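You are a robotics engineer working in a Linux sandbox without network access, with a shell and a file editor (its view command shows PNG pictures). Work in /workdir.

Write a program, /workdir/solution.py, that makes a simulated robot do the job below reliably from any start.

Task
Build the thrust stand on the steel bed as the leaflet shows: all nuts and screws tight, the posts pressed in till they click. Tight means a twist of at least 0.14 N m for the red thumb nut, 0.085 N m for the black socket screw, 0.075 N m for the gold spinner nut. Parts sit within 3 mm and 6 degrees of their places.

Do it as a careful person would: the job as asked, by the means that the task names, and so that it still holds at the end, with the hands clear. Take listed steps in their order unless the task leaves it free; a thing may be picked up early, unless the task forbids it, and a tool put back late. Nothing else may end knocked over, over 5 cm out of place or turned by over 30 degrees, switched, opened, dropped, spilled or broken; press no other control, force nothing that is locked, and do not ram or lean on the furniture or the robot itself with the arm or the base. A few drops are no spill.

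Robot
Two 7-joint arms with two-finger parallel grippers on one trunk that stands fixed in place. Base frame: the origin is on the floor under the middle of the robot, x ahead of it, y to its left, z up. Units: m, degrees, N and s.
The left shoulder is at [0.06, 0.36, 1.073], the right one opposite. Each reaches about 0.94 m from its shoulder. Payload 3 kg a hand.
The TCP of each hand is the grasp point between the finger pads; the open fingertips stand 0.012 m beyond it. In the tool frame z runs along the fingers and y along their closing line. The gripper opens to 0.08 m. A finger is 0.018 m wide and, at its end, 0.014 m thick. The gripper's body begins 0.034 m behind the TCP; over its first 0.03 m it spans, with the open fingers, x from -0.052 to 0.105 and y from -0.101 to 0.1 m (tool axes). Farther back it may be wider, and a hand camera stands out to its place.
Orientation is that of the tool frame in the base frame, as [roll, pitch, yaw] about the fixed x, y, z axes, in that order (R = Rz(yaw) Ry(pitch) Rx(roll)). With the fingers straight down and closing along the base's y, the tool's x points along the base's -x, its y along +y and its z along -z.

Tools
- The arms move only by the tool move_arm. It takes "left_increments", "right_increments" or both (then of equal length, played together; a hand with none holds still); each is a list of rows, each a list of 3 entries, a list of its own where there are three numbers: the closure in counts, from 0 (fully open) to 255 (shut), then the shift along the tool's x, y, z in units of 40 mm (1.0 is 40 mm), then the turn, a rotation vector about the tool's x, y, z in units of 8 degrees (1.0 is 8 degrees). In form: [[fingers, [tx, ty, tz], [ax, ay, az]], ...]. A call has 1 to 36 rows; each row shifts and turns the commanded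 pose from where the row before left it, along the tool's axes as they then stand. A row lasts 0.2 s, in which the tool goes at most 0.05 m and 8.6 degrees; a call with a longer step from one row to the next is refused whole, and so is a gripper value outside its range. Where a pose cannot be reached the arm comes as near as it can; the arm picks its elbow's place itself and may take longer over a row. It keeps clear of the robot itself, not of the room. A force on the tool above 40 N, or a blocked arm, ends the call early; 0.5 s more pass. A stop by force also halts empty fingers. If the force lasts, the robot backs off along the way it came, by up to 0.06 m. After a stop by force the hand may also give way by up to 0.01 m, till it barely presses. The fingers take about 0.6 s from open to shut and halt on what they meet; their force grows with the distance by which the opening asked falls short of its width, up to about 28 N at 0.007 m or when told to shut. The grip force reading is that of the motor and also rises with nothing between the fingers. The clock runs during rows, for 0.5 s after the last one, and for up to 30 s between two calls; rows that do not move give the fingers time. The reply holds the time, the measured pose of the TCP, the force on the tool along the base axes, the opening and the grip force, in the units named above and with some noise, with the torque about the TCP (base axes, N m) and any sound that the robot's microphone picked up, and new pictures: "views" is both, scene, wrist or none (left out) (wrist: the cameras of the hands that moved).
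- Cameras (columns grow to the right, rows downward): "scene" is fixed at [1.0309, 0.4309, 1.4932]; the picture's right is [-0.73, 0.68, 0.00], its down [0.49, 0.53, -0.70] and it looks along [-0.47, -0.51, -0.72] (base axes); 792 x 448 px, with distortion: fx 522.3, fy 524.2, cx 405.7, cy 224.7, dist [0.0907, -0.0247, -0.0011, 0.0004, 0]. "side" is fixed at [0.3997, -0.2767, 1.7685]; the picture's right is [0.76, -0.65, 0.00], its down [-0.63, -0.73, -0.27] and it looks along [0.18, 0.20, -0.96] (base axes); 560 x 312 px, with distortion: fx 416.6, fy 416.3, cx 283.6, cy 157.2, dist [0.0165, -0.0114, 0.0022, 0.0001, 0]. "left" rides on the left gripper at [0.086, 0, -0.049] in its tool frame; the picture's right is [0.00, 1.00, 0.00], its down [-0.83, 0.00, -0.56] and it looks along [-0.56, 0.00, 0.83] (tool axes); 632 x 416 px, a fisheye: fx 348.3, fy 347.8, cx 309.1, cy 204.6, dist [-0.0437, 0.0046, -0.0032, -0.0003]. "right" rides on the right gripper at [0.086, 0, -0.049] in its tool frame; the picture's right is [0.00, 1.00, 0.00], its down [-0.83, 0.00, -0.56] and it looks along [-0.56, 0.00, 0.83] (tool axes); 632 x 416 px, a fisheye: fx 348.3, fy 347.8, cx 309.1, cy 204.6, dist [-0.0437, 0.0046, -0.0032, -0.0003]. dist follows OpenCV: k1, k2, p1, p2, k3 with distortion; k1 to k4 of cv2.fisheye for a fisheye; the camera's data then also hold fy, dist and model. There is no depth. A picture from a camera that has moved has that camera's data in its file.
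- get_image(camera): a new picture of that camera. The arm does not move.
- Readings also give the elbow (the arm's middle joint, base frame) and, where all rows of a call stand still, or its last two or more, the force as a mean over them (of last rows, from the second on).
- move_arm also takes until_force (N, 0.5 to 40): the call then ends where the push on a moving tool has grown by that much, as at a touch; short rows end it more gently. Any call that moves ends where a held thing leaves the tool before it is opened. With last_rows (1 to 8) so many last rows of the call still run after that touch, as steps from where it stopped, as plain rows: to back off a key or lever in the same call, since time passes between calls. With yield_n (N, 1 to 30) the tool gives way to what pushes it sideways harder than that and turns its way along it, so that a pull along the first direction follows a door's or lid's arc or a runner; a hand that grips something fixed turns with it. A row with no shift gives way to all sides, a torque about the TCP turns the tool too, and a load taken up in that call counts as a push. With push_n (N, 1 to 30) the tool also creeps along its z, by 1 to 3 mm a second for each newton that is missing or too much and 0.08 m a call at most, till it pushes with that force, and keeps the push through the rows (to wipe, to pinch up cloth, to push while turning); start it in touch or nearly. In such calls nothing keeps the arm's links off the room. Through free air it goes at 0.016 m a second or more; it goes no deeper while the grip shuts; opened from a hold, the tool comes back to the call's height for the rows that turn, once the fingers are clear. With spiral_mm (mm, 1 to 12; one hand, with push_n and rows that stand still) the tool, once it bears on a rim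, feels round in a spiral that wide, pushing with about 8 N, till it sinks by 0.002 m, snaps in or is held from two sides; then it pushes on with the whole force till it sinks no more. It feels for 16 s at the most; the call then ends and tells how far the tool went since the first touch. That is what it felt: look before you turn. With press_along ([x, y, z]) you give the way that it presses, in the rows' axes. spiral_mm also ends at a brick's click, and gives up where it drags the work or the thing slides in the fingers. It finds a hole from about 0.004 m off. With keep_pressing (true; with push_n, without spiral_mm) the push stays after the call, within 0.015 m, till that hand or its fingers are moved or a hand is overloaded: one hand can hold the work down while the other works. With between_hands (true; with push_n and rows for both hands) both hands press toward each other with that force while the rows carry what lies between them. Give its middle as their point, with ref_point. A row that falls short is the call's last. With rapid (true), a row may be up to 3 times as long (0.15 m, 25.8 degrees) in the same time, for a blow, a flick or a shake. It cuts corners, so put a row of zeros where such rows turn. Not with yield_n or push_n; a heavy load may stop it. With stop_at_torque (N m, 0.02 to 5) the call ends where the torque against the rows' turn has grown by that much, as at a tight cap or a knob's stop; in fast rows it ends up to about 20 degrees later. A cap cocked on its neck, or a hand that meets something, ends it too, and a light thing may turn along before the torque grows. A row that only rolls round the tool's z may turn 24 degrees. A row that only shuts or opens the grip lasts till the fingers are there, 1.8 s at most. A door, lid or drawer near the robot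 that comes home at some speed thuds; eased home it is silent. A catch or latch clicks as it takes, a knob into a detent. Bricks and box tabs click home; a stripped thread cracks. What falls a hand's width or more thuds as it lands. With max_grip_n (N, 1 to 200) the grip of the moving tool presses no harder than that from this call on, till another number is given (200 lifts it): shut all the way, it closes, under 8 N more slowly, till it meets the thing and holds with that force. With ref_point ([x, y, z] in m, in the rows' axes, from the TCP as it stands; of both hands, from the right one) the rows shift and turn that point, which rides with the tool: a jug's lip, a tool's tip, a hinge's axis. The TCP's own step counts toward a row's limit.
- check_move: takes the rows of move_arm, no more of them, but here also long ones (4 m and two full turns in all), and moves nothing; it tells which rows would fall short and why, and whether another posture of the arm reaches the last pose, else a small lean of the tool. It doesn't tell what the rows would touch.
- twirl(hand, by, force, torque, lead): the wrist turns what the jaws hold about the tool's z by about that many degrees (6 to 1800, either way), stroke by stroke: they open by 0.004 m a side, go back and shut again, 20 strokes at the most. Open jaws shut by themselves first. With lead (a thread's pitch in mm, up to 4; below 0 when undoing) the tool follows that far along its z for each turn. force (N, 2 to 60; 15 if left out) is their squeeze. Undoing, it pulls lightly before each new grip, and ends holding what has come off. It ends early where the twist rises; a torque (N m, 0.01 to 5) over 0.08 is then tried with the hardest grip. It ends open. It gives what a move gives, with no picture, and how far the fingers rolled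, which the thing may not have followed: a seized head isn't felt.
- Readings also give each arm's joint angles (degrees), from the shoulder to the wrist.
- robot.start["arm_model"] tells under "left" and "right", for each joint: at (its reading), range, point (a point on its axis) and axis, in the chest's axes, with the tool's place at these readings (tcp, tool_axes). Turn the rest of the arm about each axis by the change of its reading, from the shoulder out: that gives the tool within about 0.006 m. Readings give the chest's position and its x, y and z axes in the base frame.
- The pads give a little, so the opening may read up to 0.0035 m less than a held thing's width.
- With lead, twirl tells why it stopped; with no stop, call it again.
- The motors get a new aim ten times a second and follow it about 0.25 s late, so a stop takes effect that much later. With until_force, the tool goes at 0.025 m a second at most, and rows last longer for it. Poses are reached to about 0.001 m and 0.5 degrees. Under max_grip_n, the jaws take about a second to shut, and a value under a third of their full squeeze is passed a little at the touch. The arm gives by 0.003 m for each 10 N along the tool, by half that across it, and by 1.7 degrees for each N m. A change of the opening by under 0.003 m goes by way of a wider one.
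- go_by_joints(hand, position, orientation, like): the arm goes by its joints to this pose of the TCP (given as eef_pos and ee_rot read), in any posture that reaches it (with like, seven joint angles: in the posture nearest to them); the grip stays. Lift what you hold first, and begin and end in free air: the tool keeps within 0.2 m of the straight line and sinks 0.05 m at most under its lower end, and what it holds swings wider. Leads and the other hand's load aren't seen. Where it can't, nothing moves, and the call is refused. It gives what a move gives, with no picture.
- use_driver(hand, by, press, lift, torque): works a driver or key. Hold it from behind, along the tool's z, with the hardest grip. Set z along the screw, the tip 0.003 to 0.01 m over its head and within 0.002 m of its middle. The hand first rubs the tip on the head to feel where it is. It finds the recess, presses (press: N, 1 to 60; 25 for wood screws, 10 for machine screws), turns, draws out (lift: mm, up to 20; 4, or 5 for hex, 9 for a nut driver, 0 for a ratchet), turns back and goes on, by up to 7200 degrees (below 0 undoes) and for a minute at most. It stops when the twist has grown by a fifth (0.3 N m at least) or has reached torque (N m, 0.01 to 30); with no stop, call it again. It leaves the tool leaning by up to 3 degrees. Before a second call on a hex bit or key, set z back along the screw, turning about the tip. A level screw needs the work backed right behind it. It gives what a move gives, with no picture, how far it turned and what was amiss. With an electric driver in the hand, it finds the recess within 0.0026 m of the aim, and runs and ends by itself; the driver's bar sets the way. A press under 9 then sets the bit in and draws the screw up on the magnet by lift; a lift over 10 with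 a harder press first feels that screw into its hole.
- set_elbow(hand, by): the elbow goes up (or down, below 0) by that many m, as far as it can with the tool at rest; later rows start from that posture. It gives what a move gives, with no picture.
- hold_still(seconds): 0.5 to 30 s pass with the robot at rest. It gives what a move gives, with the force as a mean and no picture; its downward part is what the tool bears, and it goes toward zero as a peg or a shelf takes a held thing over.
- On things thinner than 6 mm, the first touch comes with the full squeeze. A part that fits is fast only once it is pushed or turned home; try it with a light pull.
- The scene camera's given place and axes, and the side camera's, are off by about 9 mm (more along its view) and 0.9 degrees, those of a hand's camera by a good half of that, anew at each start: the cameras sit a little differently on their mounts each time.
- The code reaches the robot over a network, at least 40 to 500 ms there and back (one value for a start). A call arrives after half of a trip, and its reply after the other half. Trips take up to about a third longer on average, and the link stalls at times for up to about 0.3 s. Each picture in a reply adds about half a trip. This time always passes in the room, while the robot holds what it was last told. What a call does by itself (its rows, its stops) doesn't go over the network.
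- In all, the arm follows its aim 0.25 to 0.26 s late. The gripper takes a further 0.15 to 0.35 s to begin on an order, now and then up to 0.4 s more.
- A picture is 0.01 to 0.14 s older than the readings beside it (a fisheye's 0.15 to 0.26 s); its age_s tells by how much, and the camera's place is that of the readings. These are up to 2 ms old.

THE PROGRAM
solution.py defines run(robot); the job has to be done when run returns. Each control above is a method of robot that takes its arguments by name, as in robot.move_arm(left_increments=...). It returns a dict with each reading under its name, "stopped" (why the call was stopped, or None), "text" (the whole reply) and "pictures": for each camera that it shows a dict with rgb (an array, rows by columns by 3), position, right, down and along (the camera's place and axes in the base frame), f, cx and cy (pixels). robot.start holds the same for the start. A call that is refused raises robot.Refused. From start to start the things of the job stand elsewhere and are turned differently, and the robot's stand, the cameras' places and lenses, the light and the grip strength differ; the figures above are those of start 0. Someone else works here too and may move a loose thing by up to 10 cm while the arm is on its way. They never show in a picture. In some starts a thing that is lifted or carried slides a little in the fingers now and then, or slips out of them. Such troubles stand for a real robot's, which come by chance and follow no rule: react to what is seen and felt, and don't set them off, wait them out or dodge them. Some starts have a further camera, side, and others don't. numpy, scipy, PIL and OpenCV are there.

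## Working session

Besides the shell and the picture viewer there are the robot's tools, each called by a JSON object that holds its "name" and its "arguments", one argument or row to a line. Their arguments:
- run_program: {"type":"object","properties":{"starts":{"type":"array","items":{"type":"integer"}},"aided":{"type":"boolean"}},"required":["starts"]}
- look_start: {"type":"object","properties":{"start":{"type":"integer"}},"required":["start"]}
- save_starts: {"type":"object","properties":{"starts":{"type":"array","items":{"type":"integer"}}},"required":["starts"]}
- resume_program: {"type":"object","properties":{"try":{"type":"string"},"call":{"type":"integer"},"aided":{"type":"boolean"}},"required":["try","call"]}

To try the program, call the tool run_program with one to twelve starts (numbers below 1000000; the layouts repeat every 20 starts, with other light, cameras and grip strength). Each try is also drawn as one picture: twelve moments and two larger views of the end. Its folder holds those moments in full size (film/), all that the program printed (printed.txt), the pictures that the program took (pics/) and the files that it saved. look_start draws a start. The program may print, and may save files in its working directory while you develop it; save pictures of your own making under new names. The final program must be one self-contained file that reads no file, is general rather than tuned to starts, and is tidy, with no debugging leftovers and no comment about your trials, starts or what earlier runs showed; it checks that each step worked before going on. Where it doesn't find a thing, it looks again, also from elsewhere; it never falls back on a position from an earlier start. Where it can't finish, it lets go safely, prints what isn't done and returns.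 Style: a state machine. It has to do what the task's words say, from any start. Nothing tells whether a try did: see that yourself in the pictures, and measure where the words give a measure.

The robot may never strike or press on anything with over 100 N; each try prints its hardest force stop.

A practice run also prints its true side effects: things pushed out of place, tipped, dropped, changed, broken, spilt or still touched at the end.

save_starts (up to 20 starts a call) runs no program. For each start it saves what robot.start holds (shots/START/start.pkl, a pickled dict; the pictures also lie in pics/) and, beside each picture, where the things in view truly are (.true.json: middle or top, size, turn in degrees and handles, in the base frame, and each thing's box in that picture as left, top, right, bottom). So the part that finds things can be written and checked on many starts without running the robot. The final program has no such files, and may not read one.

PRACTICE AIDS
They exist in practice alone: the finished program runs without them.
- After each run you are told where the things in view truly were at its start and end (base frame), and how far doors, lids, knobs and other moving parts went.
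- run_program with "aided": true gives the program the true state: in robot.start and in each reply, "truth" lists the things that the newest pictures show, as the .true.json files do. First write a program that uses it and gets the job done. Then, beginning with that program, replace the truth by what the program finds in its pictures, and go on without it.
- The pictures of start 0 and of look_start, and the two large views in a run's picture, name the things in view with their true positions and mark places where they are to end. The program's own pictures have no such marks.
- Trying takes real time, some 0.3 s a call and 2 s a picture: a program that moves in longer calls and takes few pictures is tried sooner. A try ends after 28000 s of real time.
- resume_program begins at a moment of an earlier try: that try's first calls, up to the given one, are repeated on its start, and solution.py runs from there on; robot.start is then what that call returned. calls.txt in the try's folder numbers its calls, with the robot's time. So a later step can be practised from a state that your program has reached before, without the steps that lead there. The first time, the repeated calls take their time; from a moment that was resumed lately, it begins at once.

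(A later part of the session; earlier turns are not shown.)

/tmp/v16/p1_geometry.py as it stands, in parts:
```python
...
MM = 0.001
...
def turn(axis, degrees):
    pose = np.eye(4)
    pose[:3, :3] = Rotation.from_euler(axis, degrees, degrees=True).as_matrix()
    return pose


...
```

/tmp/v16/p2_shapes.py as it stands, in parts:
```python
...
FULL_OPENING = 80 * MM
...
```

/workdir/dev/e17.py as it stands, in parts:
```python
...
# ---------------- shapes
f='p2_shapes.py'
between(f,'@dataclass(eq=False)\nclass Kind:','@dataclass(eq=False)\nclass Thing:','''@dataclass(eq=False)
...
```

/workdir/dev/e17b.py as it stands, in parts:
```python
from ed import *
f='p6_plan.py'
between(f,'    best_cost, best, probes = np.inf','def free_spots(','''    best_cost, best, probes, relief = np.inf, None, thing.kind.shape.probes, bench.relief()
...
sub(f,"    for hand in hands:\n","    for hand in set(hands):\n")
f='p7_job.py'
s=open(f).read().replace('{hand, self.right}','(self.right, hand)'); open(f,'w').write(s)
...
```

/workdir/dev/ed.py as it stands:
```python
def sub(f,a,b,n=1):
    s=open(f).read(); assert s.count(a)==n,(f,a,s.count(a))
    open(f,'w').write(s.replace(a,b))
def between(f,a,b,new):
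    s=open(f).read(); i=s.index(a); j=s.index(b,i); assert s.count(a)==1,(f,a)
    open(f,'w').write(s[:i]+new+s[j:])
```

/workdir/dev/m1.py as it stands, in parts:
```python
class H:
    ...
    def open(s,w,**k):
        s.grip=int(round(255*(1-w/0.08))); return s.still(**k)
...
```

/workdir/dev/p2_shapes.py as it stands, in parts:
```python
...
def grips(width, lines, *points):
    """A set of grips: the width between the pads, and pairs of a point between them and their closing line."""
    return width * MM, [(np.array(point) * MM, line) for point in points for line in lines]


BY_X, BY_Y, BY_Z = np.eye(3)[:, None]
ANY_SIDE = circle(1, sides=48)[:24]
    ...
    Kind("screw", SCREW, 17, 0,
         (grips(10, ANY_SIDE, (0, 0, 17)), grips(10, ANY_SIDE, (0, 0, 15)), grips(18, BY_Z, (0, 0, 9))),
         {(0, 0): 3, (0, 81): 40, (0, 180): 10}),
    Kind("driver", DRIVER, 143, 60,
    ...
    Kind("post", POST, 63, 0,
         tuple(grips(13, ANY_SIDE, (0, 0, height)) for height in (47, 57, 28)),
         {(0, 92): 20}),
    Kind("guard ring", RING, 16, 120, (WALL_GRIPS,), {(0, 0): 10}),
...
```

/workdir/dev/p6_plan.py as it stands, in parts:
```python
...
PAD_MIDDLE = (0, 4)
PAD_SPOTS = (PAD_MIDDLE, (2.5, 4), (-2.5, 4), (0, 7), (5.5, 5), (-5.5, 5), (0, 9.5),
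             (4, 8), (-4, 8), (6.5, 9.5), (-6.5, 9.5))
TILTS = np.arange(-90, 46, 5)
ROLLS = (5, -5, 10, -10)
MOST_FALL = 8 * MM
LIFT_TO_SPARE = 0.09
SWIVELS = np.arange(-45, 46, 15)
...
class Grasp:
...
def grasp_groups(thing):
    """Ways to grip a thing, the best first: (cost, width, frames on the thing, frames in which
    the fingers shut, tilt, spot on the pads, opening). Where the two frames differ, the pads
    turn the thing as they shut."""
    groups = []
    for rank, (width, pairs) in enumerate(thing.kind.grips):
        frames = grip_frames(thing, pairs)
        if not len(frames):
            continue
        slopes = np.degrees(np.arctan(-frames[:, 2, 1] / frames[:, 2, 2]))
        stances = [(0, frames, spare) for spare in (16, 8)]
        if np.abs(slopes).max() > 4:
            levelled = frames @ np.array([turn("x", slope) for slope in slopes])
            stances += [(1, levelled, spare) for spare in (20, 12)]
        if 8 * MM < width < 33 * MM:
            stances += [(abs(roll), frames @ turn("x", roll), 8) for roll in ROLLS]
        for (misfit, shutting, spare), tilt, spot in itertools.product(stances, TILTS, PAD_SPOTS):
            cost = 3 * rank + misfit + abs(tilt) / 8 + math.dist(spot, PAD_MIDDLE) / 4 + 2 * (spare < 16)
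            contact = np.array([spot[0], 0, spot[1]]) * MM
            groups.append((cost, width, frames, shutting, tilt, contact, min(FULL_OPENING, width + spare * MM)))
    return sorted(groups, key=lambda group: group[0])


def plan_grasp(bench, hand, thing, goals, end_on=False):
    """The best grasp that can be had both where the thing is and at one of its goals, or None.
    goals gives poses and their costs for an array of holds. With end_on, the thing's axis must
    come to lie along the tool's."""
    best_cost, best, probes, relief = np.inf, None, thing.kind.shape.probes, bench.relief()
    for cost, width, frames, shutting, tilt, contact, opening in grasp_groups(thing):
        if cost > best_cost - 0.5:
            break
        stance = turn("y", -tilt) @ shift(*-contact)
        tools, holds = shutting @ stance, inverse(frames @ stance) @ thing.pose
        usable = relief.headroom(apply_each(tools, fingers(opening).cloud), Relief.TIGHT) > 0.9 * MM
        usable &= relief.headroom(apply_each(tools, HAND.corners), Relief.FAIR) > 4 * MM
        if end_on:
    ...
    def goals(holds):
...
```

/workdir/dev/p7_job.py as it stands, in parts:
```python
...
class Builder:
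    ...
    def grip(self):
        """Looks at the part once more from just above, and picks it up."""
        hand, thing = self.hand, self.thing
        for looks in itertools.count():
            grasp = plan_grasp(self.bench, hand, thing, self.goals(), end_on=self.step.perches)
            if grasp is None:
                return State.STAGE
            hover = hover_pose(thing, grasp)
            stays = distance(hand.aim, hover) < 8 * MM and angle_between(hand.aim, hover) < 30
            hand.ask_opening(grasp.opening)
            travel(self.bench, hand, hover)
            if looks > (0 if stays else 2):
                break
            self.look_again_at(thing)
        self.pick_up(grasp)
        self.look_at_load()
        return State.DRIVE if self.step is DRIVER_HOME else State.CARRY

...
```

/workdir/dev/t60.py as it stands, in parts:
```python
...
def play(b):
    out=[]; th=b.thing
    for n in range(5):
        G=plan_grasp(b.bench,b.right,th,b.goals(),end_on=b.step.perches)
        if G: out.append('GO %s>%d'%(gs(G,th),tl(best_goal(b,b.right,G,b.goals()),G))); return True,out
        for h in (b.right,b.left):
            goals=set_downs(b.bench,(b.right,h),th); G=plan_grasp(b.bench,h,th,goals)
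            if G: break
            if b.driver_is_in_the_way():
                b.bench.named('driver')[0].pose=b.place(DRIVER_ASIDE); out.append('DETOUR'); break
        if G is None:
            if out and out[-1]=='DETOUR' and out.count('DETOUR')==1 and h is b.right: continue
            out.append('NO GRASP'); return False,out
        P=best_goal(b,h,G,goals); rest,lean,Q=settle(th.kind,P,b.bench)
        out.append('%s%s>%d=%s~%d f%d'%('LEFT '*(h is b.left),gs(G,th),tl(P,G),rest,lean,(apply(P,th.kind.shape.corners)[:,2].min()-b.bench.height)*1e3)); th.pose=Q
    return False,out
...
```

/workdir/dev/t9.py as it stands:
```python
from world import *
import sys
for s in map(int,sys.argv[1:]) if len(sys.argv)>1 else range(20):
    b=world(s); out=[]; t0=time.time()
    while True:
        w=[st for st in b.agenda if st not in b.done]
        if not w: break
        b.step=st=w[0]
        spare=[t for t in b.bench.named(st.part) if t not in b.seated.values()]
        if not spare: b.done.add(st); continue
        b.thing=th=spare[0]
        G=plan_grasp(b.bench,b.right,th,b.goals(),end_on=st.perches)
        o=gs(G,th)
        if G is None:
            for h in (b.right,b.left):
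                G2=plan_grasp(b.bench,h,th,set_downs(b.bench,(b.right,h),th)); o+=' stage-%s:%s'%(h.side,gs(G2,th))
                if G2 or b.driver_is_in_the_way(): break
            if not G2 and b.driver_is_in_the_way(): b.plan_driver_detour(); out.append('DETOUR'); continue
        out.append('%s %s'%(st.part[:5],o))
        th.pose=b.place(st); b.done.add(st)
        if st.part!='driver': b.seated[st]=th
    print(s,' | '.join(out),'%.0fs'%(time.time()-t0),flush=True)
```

View /workdir/v/a.png

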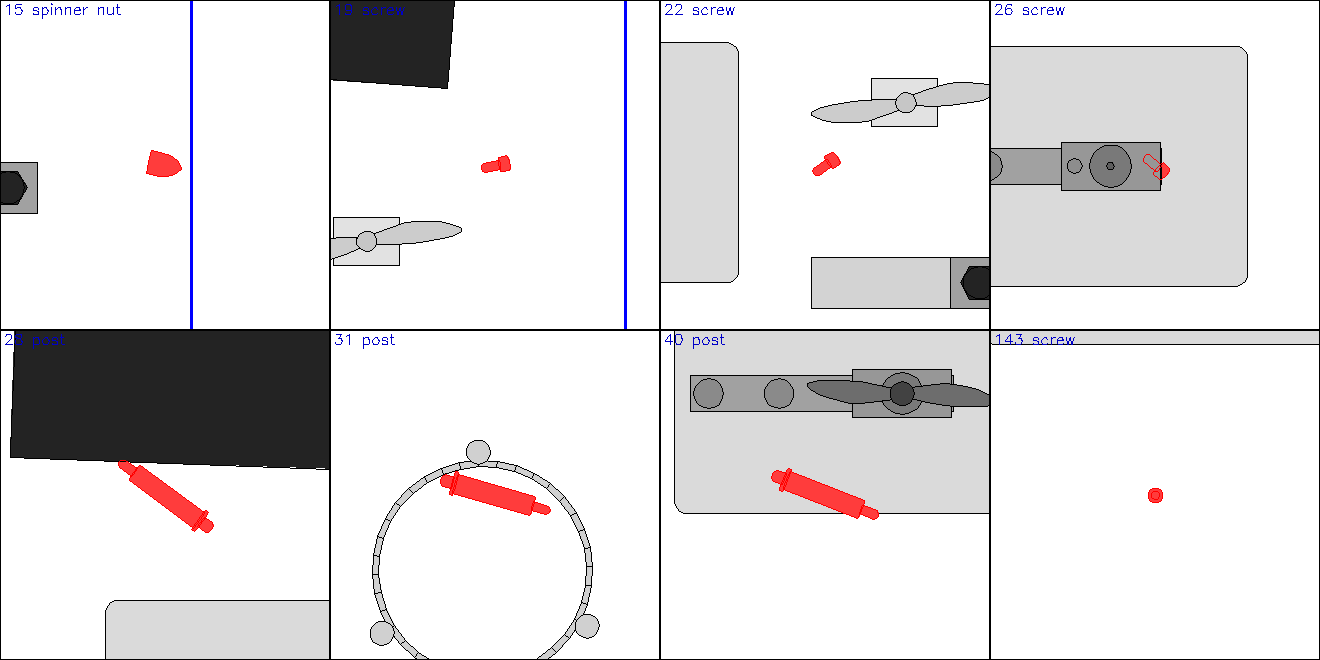

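```bash
cd /workdir/dev; cat > e17c.py <<'EOF'
from ed import *
f='p6_plan.py'
between(f,'        stances = [(0, frames, spare) for spare in (16, 8)]','    return sorted(groups','''        stances = [(0, frames, 16), (2, frames, 8)]
        if np.abs(slopes).max() > 4:
            levelled = frames @ np.array([turn("x", slope) for slope in slopes])
            stances += [(2, levelled, 20), (4, levelled, 12)]
        if 8 * MM < width < 33 * MM:
            stances += [(2 + abs(roll), frames @ turn("x", roll), 8) for roll in ROLLS]
        if width < 33 * MM and len(frames) < 10:
            stances += [(ROUGH + abs(skew) / 5 + spare / 20, frames @ turn("z", skew), spare)
                        for skew in SKEWS for spare in (abs(skew) / 3 + 6, abs(skew) + 4)]
        for (misfit, shutting, spare), tilt, spot in itertools.product(stances, TILTS, PAD_SPOTS):
            cost = 3 * rank + misfit + abs(tilt) / 8 + math.dist(spot, PAD_MIDDLE) / 4
            contact = np.array([spot[0], 0, spot[1]]) * MM
            groups.append((cost, width, frames, shutting, tilt, contact, min(FULL_OPENING, width + spare * MM)))
''')
sub(f,'MOST_FALL = 8 * MM\n','SKEWS = (20, -20, 40, -40, 60, -60)\nROUGH = 100.0  # cost of a grasp that turns the thing on the bench\nMOST_FALL = 8 * MM\n')
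sub(f,'def plan_grasp(bench, hand, thing, goals, end_on=False):','def plan_grasp(bench, hand, thing, goals, most_cost=np.inf, end_on=False):')
sub(f,'best_cost, best, probes, relief = np.inf,','best_cost, best, probes, relief = most_cost,')
sub('p7_job.py','self.goals(), end_on=self.step.perches','self.goals(), ROUGH, self.step.perches')
for g in ('t9.py','t60.py'):
    s=open(g).read().replace('b.goals(),end_on','b.goals(),ROUGH,end_on'); open(g,'w').write(s)
f='p2_shapes.py'
sub(f,'''         (grips(10, ANY_SIDE, (0, 0, 17)), grips(10, ANY_SIDE, (0, 0, 15)), grips(18, BY_Z, (0, 0, 9))),
         {(0, 0): 3, (0, 81): 40, (0, 180): 10}),''','''         (grips(10, ANY_SIDE, (0, 0, 17)), grips(10, ANY_SIDE, (0, 0, 14)), grips(18, BY_Z, (0, 0, 9))),
         {(0, 0): 3, (0, 81): 55, (0, 180): 10}),''')
sub(f,'''         tuple(grips(13, ANY_SIDE, (0, 0, height)) for height in (47, 57, 28)),
''','''         (*(grips(13, ANY_SIDE, (0, 0, height)) for height in (47, 57, 28)), grips(75, BY_Z, (0, 0, 37.75))),
''')
EOF
python3 e17c.py; (OMP_NUM_THREADS=1 timeout 500 python3 t60.py 15,19,22,26,28,31,40,143,108,121 > /tmp/a.txt 2>&1;  OMP_NUM_THREADS=1 timeout 300 python3 t60.py 300 25 post >> /tmp/a.txt 2>&1) & OMP_NUM_THREADS=1 timeout 450 python3 t60.py 200 40 screw > /tmp/b.txt 2>&1; wait; cat /tmp/a.txt /tmp/b.txt | grep -v '(0, 0).*:: GO' | cut -c1-200
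```

```text
15 BAD L18 spinne (0, 92)   (-65,-387) :: DETOUR | NO GRASP 13s
19 ok  L11 screw (0, 81)   (90,-317) :: r20 t0 w10+13 c(0,9.5)>0=(0, 81)~0 f0 | GO t5 w10+16 c(-6.5,9.5)>-76 5s
22 BAD L15 screw (0, 81)   (-1,-179) :: t0 w10+16 c(-6.5,9.5)>0=(0, 81)~0 f0 | t-5 w10+16 c(0,9.5)>-5=(0, 81)~0 f0 | t-5 w10+16 c(0,9.5)>-5=(0, 81)~0 f0 | t-5 w10+16 c(0,9.5)>-5=(0, 81)~0 f0 | t-5 w10
26 BAD L17 screw (0, 81) bed  (0,-59) :: NO GRASP 5s
28 ok  L13 post (0, 92)  touch (149,81) :: r40 t10 w13+44 c(-6.5,9.5)>10=(0, 92)~0 f0 | GO t-45 w13+16 c(-6.5,9.5)>47 6s
31 BAD L10 post (0, 92)  touch (59,241) :: NO GRASP 6s
40 ok  L11 post (0, 92) bed  (-67,21) :: t0 w75+5 c(-6.5,9.5)>-5=(0, 92)~1 f0 | GO t20 w13+16 c(6.5,9.5)>-72 4s
143 ok  L18 screw (0, 180)   (-180,7) :: t15 w10+16 c(6.5,9.5)>-30=(0, 81)~53 f5 | GO t0 w10+16 c(-4,8)>-81 15s
108 BAD L0 post (0, 92)   (187,28) :: NO GRASP 14s
121 BAD L5 propel (0, 0) bed  (-25,-21) :: NO GRASP 6s
300 ok  L0 post (0, 92)  touch (-117,-33) :: GO t5 w13+16 c(-4,8)>-87 1s
301 ok  L4 post (0, 92)   (-156,138) :: GO t20 w13+16 c(0,9.5)>-72 4s
302 ok  L16 post (0, 92)   (-122,50) :: GO r5 t10 w13+8 c(0,9.5)>-82 3s
303 ok  L8 post (0, 92)   (-174,45) :: GO t20 w13+16 c(0,9.5)>-72 1s
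304 ok  L15 post (0, 92) bed  (48,33) :: r5 t-5 w13+8 c(6.5,9.5)>-5=(0, 92)~0 f0 | GO t20 w13+16 c(0,9.5)>-72 5s
305 ok  L6 post (0, 92)   (-135,116) :: GO t20 w13+16 c(0,9.5)>-72 1s
306 ok  L16 post (0, 92) bed touch (58,-121) :: GO t30 w13+16 c(6.5,9.5)>-62 1s
307 ok  L19 post (0, 92) bed touch (23,72) :: r60 t-10 w13+64 c(6.5,9.5)>-10=(0, 92)~0 f0 | GO t20 w13+16 c(0,9.5)>-72 7s
308 ok  L12 post (0, 92)  touch (-89,133) :: t0 w13+16 c(4,8)>0=(0, 92)~0 f0 | GO t20 w13+16 c(4,8)>-72 5s
309 ok  L11 post (0, 92)   (-123,87) :: t0 w13+16 c(0,7)>0=(0, 92)~0 f0 | GO t15 w13+16 c(0,9.5)>-77 12s
310 ok  L2 post (0, 92)   (197,-10) :: t0 w75+5 c(0,9.5)>-5=(0, 92)~1 f0 | GO t-45 w13+16 c(-6.5,9.5)>47 11s
311 ok  L6 post (0, 92) bed  (-39,66) :: r60 t-10 w13+64 c(0,9.5)>-10=(0, 92)~0 f0 | GO t15 w13+16 c(0,9.5)>-77 4s
312 ok  L0 post (0, 92)  touch (0,210) :: t5 w13+16 c(0,7)>5=(0, 92)~0 f0 | GO t15 w13+16 c(0,9.5)>-77 7s
313 ok  L6 post (0, 92)   (-7,145) :: t-10 w13+8 c(6.5,9.5)>-10=(0, 92)~0 f0 | GO t-45 w13+16 c(-6.5,9.5)>47 5s
314 ok  L9 post (0, 92)  touch (-72,134) :: t0 w75+5 c(0,9.5)>0=(0, 92)~1 f0 | GO t5 w13+16 c(-4,8)>-87 3s
315 ok  L12 post (0, 92)   (-120,85) :: GO t0 w13+16 c(-6.5,9.5)>-88 3s
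316 ok  L0 post (0, 92)   (-195,261) :: GO t20 w13+16 c(0,9.5)>-72 1s
317 ok  L4 post (0, 92)  touch (-57,284) :: GO t20 w13+16 c(0,9.5)>-72 1s
318 ok  L2 post (0, 92)   (-164,52) :: GO t-45 w13+16 c(-6.5,9.5)>47 2s
319 ok  L18 post (0, 92)  touch (-116,139) :: GO t10 w13+16 c(6.5,9.5)>-82 2s
320 ok  L5 post (0, 92) bed touch (-33,115) :: t-10 w13+16 c(6.5,9.5)>-10=(0, 92)~0 f0 | GO t-45 w13+16 c(-6.5,9.5)>47 5s
321 ok  L7 post (0, 92) bed  (74,-11) :: t-35 w13+16 c(-4,8)>-35=(0, 92)~0 f0 | GO t-45 w13+16 c(-6.5,9.5)>47 6s
322 ok  L1 post (0, 92) bed touch (-79,89) :: GO t10 w13+16 c(-4,8)>-82 1s
323 ok  L16 post (0, 92)   (-119,-73) :: t0 w13+16 c(0,7)>0=(0, 92)~0 f0 | GO t20 w13+16 c(0,9.5)>-72 9s
324 ok  L9 post (0, 92) bed  (49,-2) :: r40 t0 w13+44 c(6.5,9.5)>0=(0, 92)~0 f0 | GO t20 w13+16 c(0,9.5)>-72 3s
200 ok  L0 screw (0, 81)   (-181,-252) :: GO t0 w10+16 c(-4,8)>-81 1s
201 ok  L5 screw (0, 81)  touch (86,-22) :: r40 t0 w10+19 c(-6.5,9.5)>0=(0, 81)~0 f0 | GO t5 w10+16 c(-6.5,9.5)>-76 4s
202 ok  L3 screw (0, 81)   (-107,116) :: GO t0 w10+16 c(-4,8)>-81 1s
203 BAD L6 screw (0, 81) bed touch (21,50) :: NO GRASP 5s
204 ok  L14 screw (0, 180)   (89,-35) :: t0 w10+16 c(-6.5,9.5)>-45=(0, 81)~54 f0 | GO t-5 w10+16 c(-6.5,9.5)>-86 13s
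205 ok  L10 screw (0, 180)   (120,-58) :: t0 w10+16 c(-6.5,9.5)>-45=(0, 81)~54 f0 | GO t5 w10+16 c(-6.5,9.5)>-76 13s
206 ok  L10 screw (0, 180)   (79,-136) :: t0 w10+16 c(-6.5,9.5)>-45=(0, 81)~53 f0 | GO t5 w10+16 c(-6.5,9.5)>-76 13s
207 ok  L2 screw (0, 81) bed touch (-58,-121) :: GO t5 w10+16 c(-6.5,9.5)>-76 1s
208 ok  L17 screw (0, 81)   (-40,-141) :: GO t5 w10+16 c(-6.5,9.5)>-76 0s
209 ok  L14 screw (0, 180)   (83,-219) :: t0 w10+16 c(-6.5,9.5)>-45=(0, 81)~53 f0 | GO t-5 w10+16 c(-6.5,9.5)>-86 14s
210 ok  L5 screw (0, 81) bed  (-13,-102) :: t-45 w10+16 c(-6.5,9.5)>-45=(0, 81)~0 f0 | GO t-5 w10+16 c(-6.5,9.5)>-86 3s
211 ok  L3 screw (0, 81) bed  (-61,-111) :: r9 t0 w18+20 c(0,9.5)>0=(0, 81)~8 f0 | GO t5 w10+16 c(-6.5,9.5)>-76 3s
212 ok  L0 screw (0, 81) bed  (29,-103) :: GO t5 w10+16 c(-6.5,9.5)>-76 0s
213 BAD L3 screw (0, 81)  touch (-105,-193) :: DETOUR | NO GRASP 8s
214 ok  L0 screw (0, 81) bed  (-64,-70) :: GO t0 w10+16 c(-4,8)>-81 1s
215 BAD L17 screw (0, 81) bed touch (-7,-35) :: NO GRASP 5s
216 ok  L19 screw (0, 81) bed touch (-12,-121) :: GO t0 w10+16 c(-4,8)>-81 0s
217 ok  L14 screw (0, 180)   (85,-22) :: t0 w10+16 c(-6.5,9.5)>-45=(0, 81)~53 f0 | GO t-5 w10+16 c(-6.5,9.5)>-86 13s
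218 ok  L11 screw (0, 180) bed touch (-58,-121) :: t0 w10+16 c(-6.5,9.5)>-45=(0, 81)~53 f0 | GO t-5 w10+16 c(-6.5,9.5)>-86 16s
219 BAD L2 screw (0, 180) bed touch (-15,-62) :: NO GRASP 18s
220 BAD L15 screw (0, 180) bed  (43,-70) :: t0 w10+16 c(-6.5,9.5)>-45=(0, 81)~53 f0 | t-5 w10+16 c(0,9.5)>-5=(0, 81)~0 f0 | t-5 w10+16 c(0,9.5)>-5=(0, 81)~0 f0 | t-5 w10+16 c(0,9.5)>-5=(0, 81)~0 f0 | 
221 ok  L7 screw (0, 81)   (-190,-70) :: GO r5 t0 w10+8 c(-6.5,9.5)>-81 2s
222 ok  L8 screw (0, 81) bed  (7,-118) :: GO t5 w10+16 c(-6.5,9.5)>-76 1s
223 BAD L6 screw (0, 180)   (129,-93) :: t0 w10+16 c(-6.5,9.5)>-45=(0, 81)~53 f0 | t-5 w10+16 c(0,9.5)>-5=(0, 81)~0 f0 | t-5 w10+16 c(0,9.5)>-5=(0, 81)~0 f0 | t-5 w10+16 c(0,9.5)>-5=(0, 81)~0 f0 | t-5
224 ok  L16 screw (0, 180)   (-166,-324) :: t0 w10+16 c(-6.5,9.5)>-45=(0, 81)~54 f0 | GO t-5 w10+16 c(-6.5,9.5)>-86 12s
225 ok  L17 screw (0, 180)   (-22,-141) :: t0 w10+16 c(-6.5,9.5)>-45=(0, 81)~53 f0 | GO t-5 w10+16 c(-6.5,9.5)>-86 13s
226 BAD L17 screw (0, 180) bed touch (-15,-35) :: NO GRASP 18s
227 ok  L8 screw (0, 81)   (-220,-36) :: GO t5 w10+16 c(-6.5,9.5)>-76 1s
228 ok  L13 screw (0, 180)   (-20,-232) :: t0 w10+16 c(-6.5,9.5)>-45=(0, 81)~54 f0 | GO t5 w10+16 c(-6.5,9.5)>-76 12s
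229 BAD L10 screw (0, 81)  touch (89,-50) :: NO GRASP 4s
230 BAD L11 screw (0, 180) bed touch (-15,-42) :: NO GRASP 16s
231 ok  L4 screw (0, 81)   (58,-312) :: r9 t0 w18+20 c(6.5,9.5)>0=(0, 81)~8 f0 | GO t0 w10+16 c(-4,8)>-81 2s
232 ok  L12 screw (0, 180) bed  (35,39) :: t0 w10+16 c(-6.5,9.5)>-45=(0, 81)~53 f0 | GO t-5 w10+16 c(-6.5,9.5)>-86 12s
233 ok  L1 screw (0, 81)  touch (-88,-127) :: t0 w10+16 c(-6.5,9.5)>0=(0, 81)~0 f0 | t0 w10+16 c(0,9.5)>0=(0, 81)~0 f0 | GO t5 w10+16 c(-6.5,9.5)>-76 5s
234 ok  L9 screw (0, 81) bed touch (-79,-94) :: r10 t30 w10+8 c(6.5,9.5)>-50=(0, 0)~0 f5 | GO t0 w10+16 c(2.5,4)>0 4s
235 BAD L13 screw (0, 81)  touch (-81,-369) :: DETOUR | NO GRASP 10s
236 ok  L10 screw (0, 180)   (112,-72) :: t0 w10+16 c(-6.5,9.5)>-45=(0, 81)~53 f0 | GO t5 w10+16 c(-6.5,9.5)>-76 12s
237 ok  L15 screw (0, 81) bed touch (28,-120) :: r9 t0 w18+20 c(0,9.5)>-5=(0, 81)~8 f0 | GO r5 t5 w10+20 c(-6.5,9.5)>-76 5s
238 ok  L13 screw (0, 81)  touch (-62,-159) :: t0 w10+16 c(6.5,9.5)>0=(0, 81)~0 f0 | GO t5 w10+16 c(-6.5,9.5)>-76 3s
239 ok  L16 screw (0, 81)  touch (-83,-117) :: r9 t0 w18+20 c(-6.5,9.5)>-5=(0, 81)~8 f0 | GO t-5 w10+16 c(-6.5,9.5)>-86 4s
```

```bash
cd /workdir/dev; ls; wc -l p*.py tap.py tail.py hook_b.py; cat build.sh
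```

```text
a.py
ba0.py
ba1.py
base.py
build.sh
cal1.pk
cal11.pk
cal111.pk
cal2.pk
cal31.pk
cal5.pk
cal51.pk
cal71.pk
cal91.pk
cam.py
e1.py
e15.py
e16.py
e17.py
e17b.py
e17c.py
e2.py
e3.py
e4.py
e5.py
e6.py
ed.py
fix11.npy
hook_a.py
hook_b.py
hook_early.py
hs.sh
lg.sh
lib.py
m1.py
m1a.py
m1b.py
m1c.py
m1d.py
m2.py
m3.py
m4.py
meas.py
o.sh
old
p1_geometry.py
p2_shapes.py
p3_vision.py
p4_arm.py
p5_bench.py
p6_plan.py
p7_job.py
sheet.py
t1.py
t10.py
t11.py
t12.py
t13.py
t14.py
t15.py
t16.py
t2.py
t20.py
t21.py
t22.py
t23.py
t24.py
t25.py
t26.py
t27.py
t28.py
t29.py
t3.py
t30.py
t31.py
t32.py
t33.py
t34.py
t4.py
t40.py
t41.py
t42.py
t43.py
t44.py
t45.py
t46.py
t47.py
t48.py
t5.py
t50.py
t51.py
t6.py
t60.py
t61.py
t62.py
t63.py
t64.py
t7.py
t8.py
t9.py
t_arm.py
tail.py
tap.py
tw.py
tw2.py
wall.py
world.py
    88 p1_geometry.py
   295 p2_shapes.py
   404 p3_vision.py
   235 p4_arm.py
   178 p5_bench.py
   274 p6_plan.py
   812 p7_job.py
    25 tap.py
    84 tail.py
    27 hook_b.py
  2422 total
#!/bin/bash
# build.sh            -> plain program;  build.sh dev [extra.py] -> with logging tail
cd /workdir/dev
cat p[0-9]*.py > ../solution.py
if [ "$1" = dev ]; then cat tap.py tail.py $2 >> ../solution.py; fi
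python3 -m py_compile ../solution.py && wc -l ../solution.py
```

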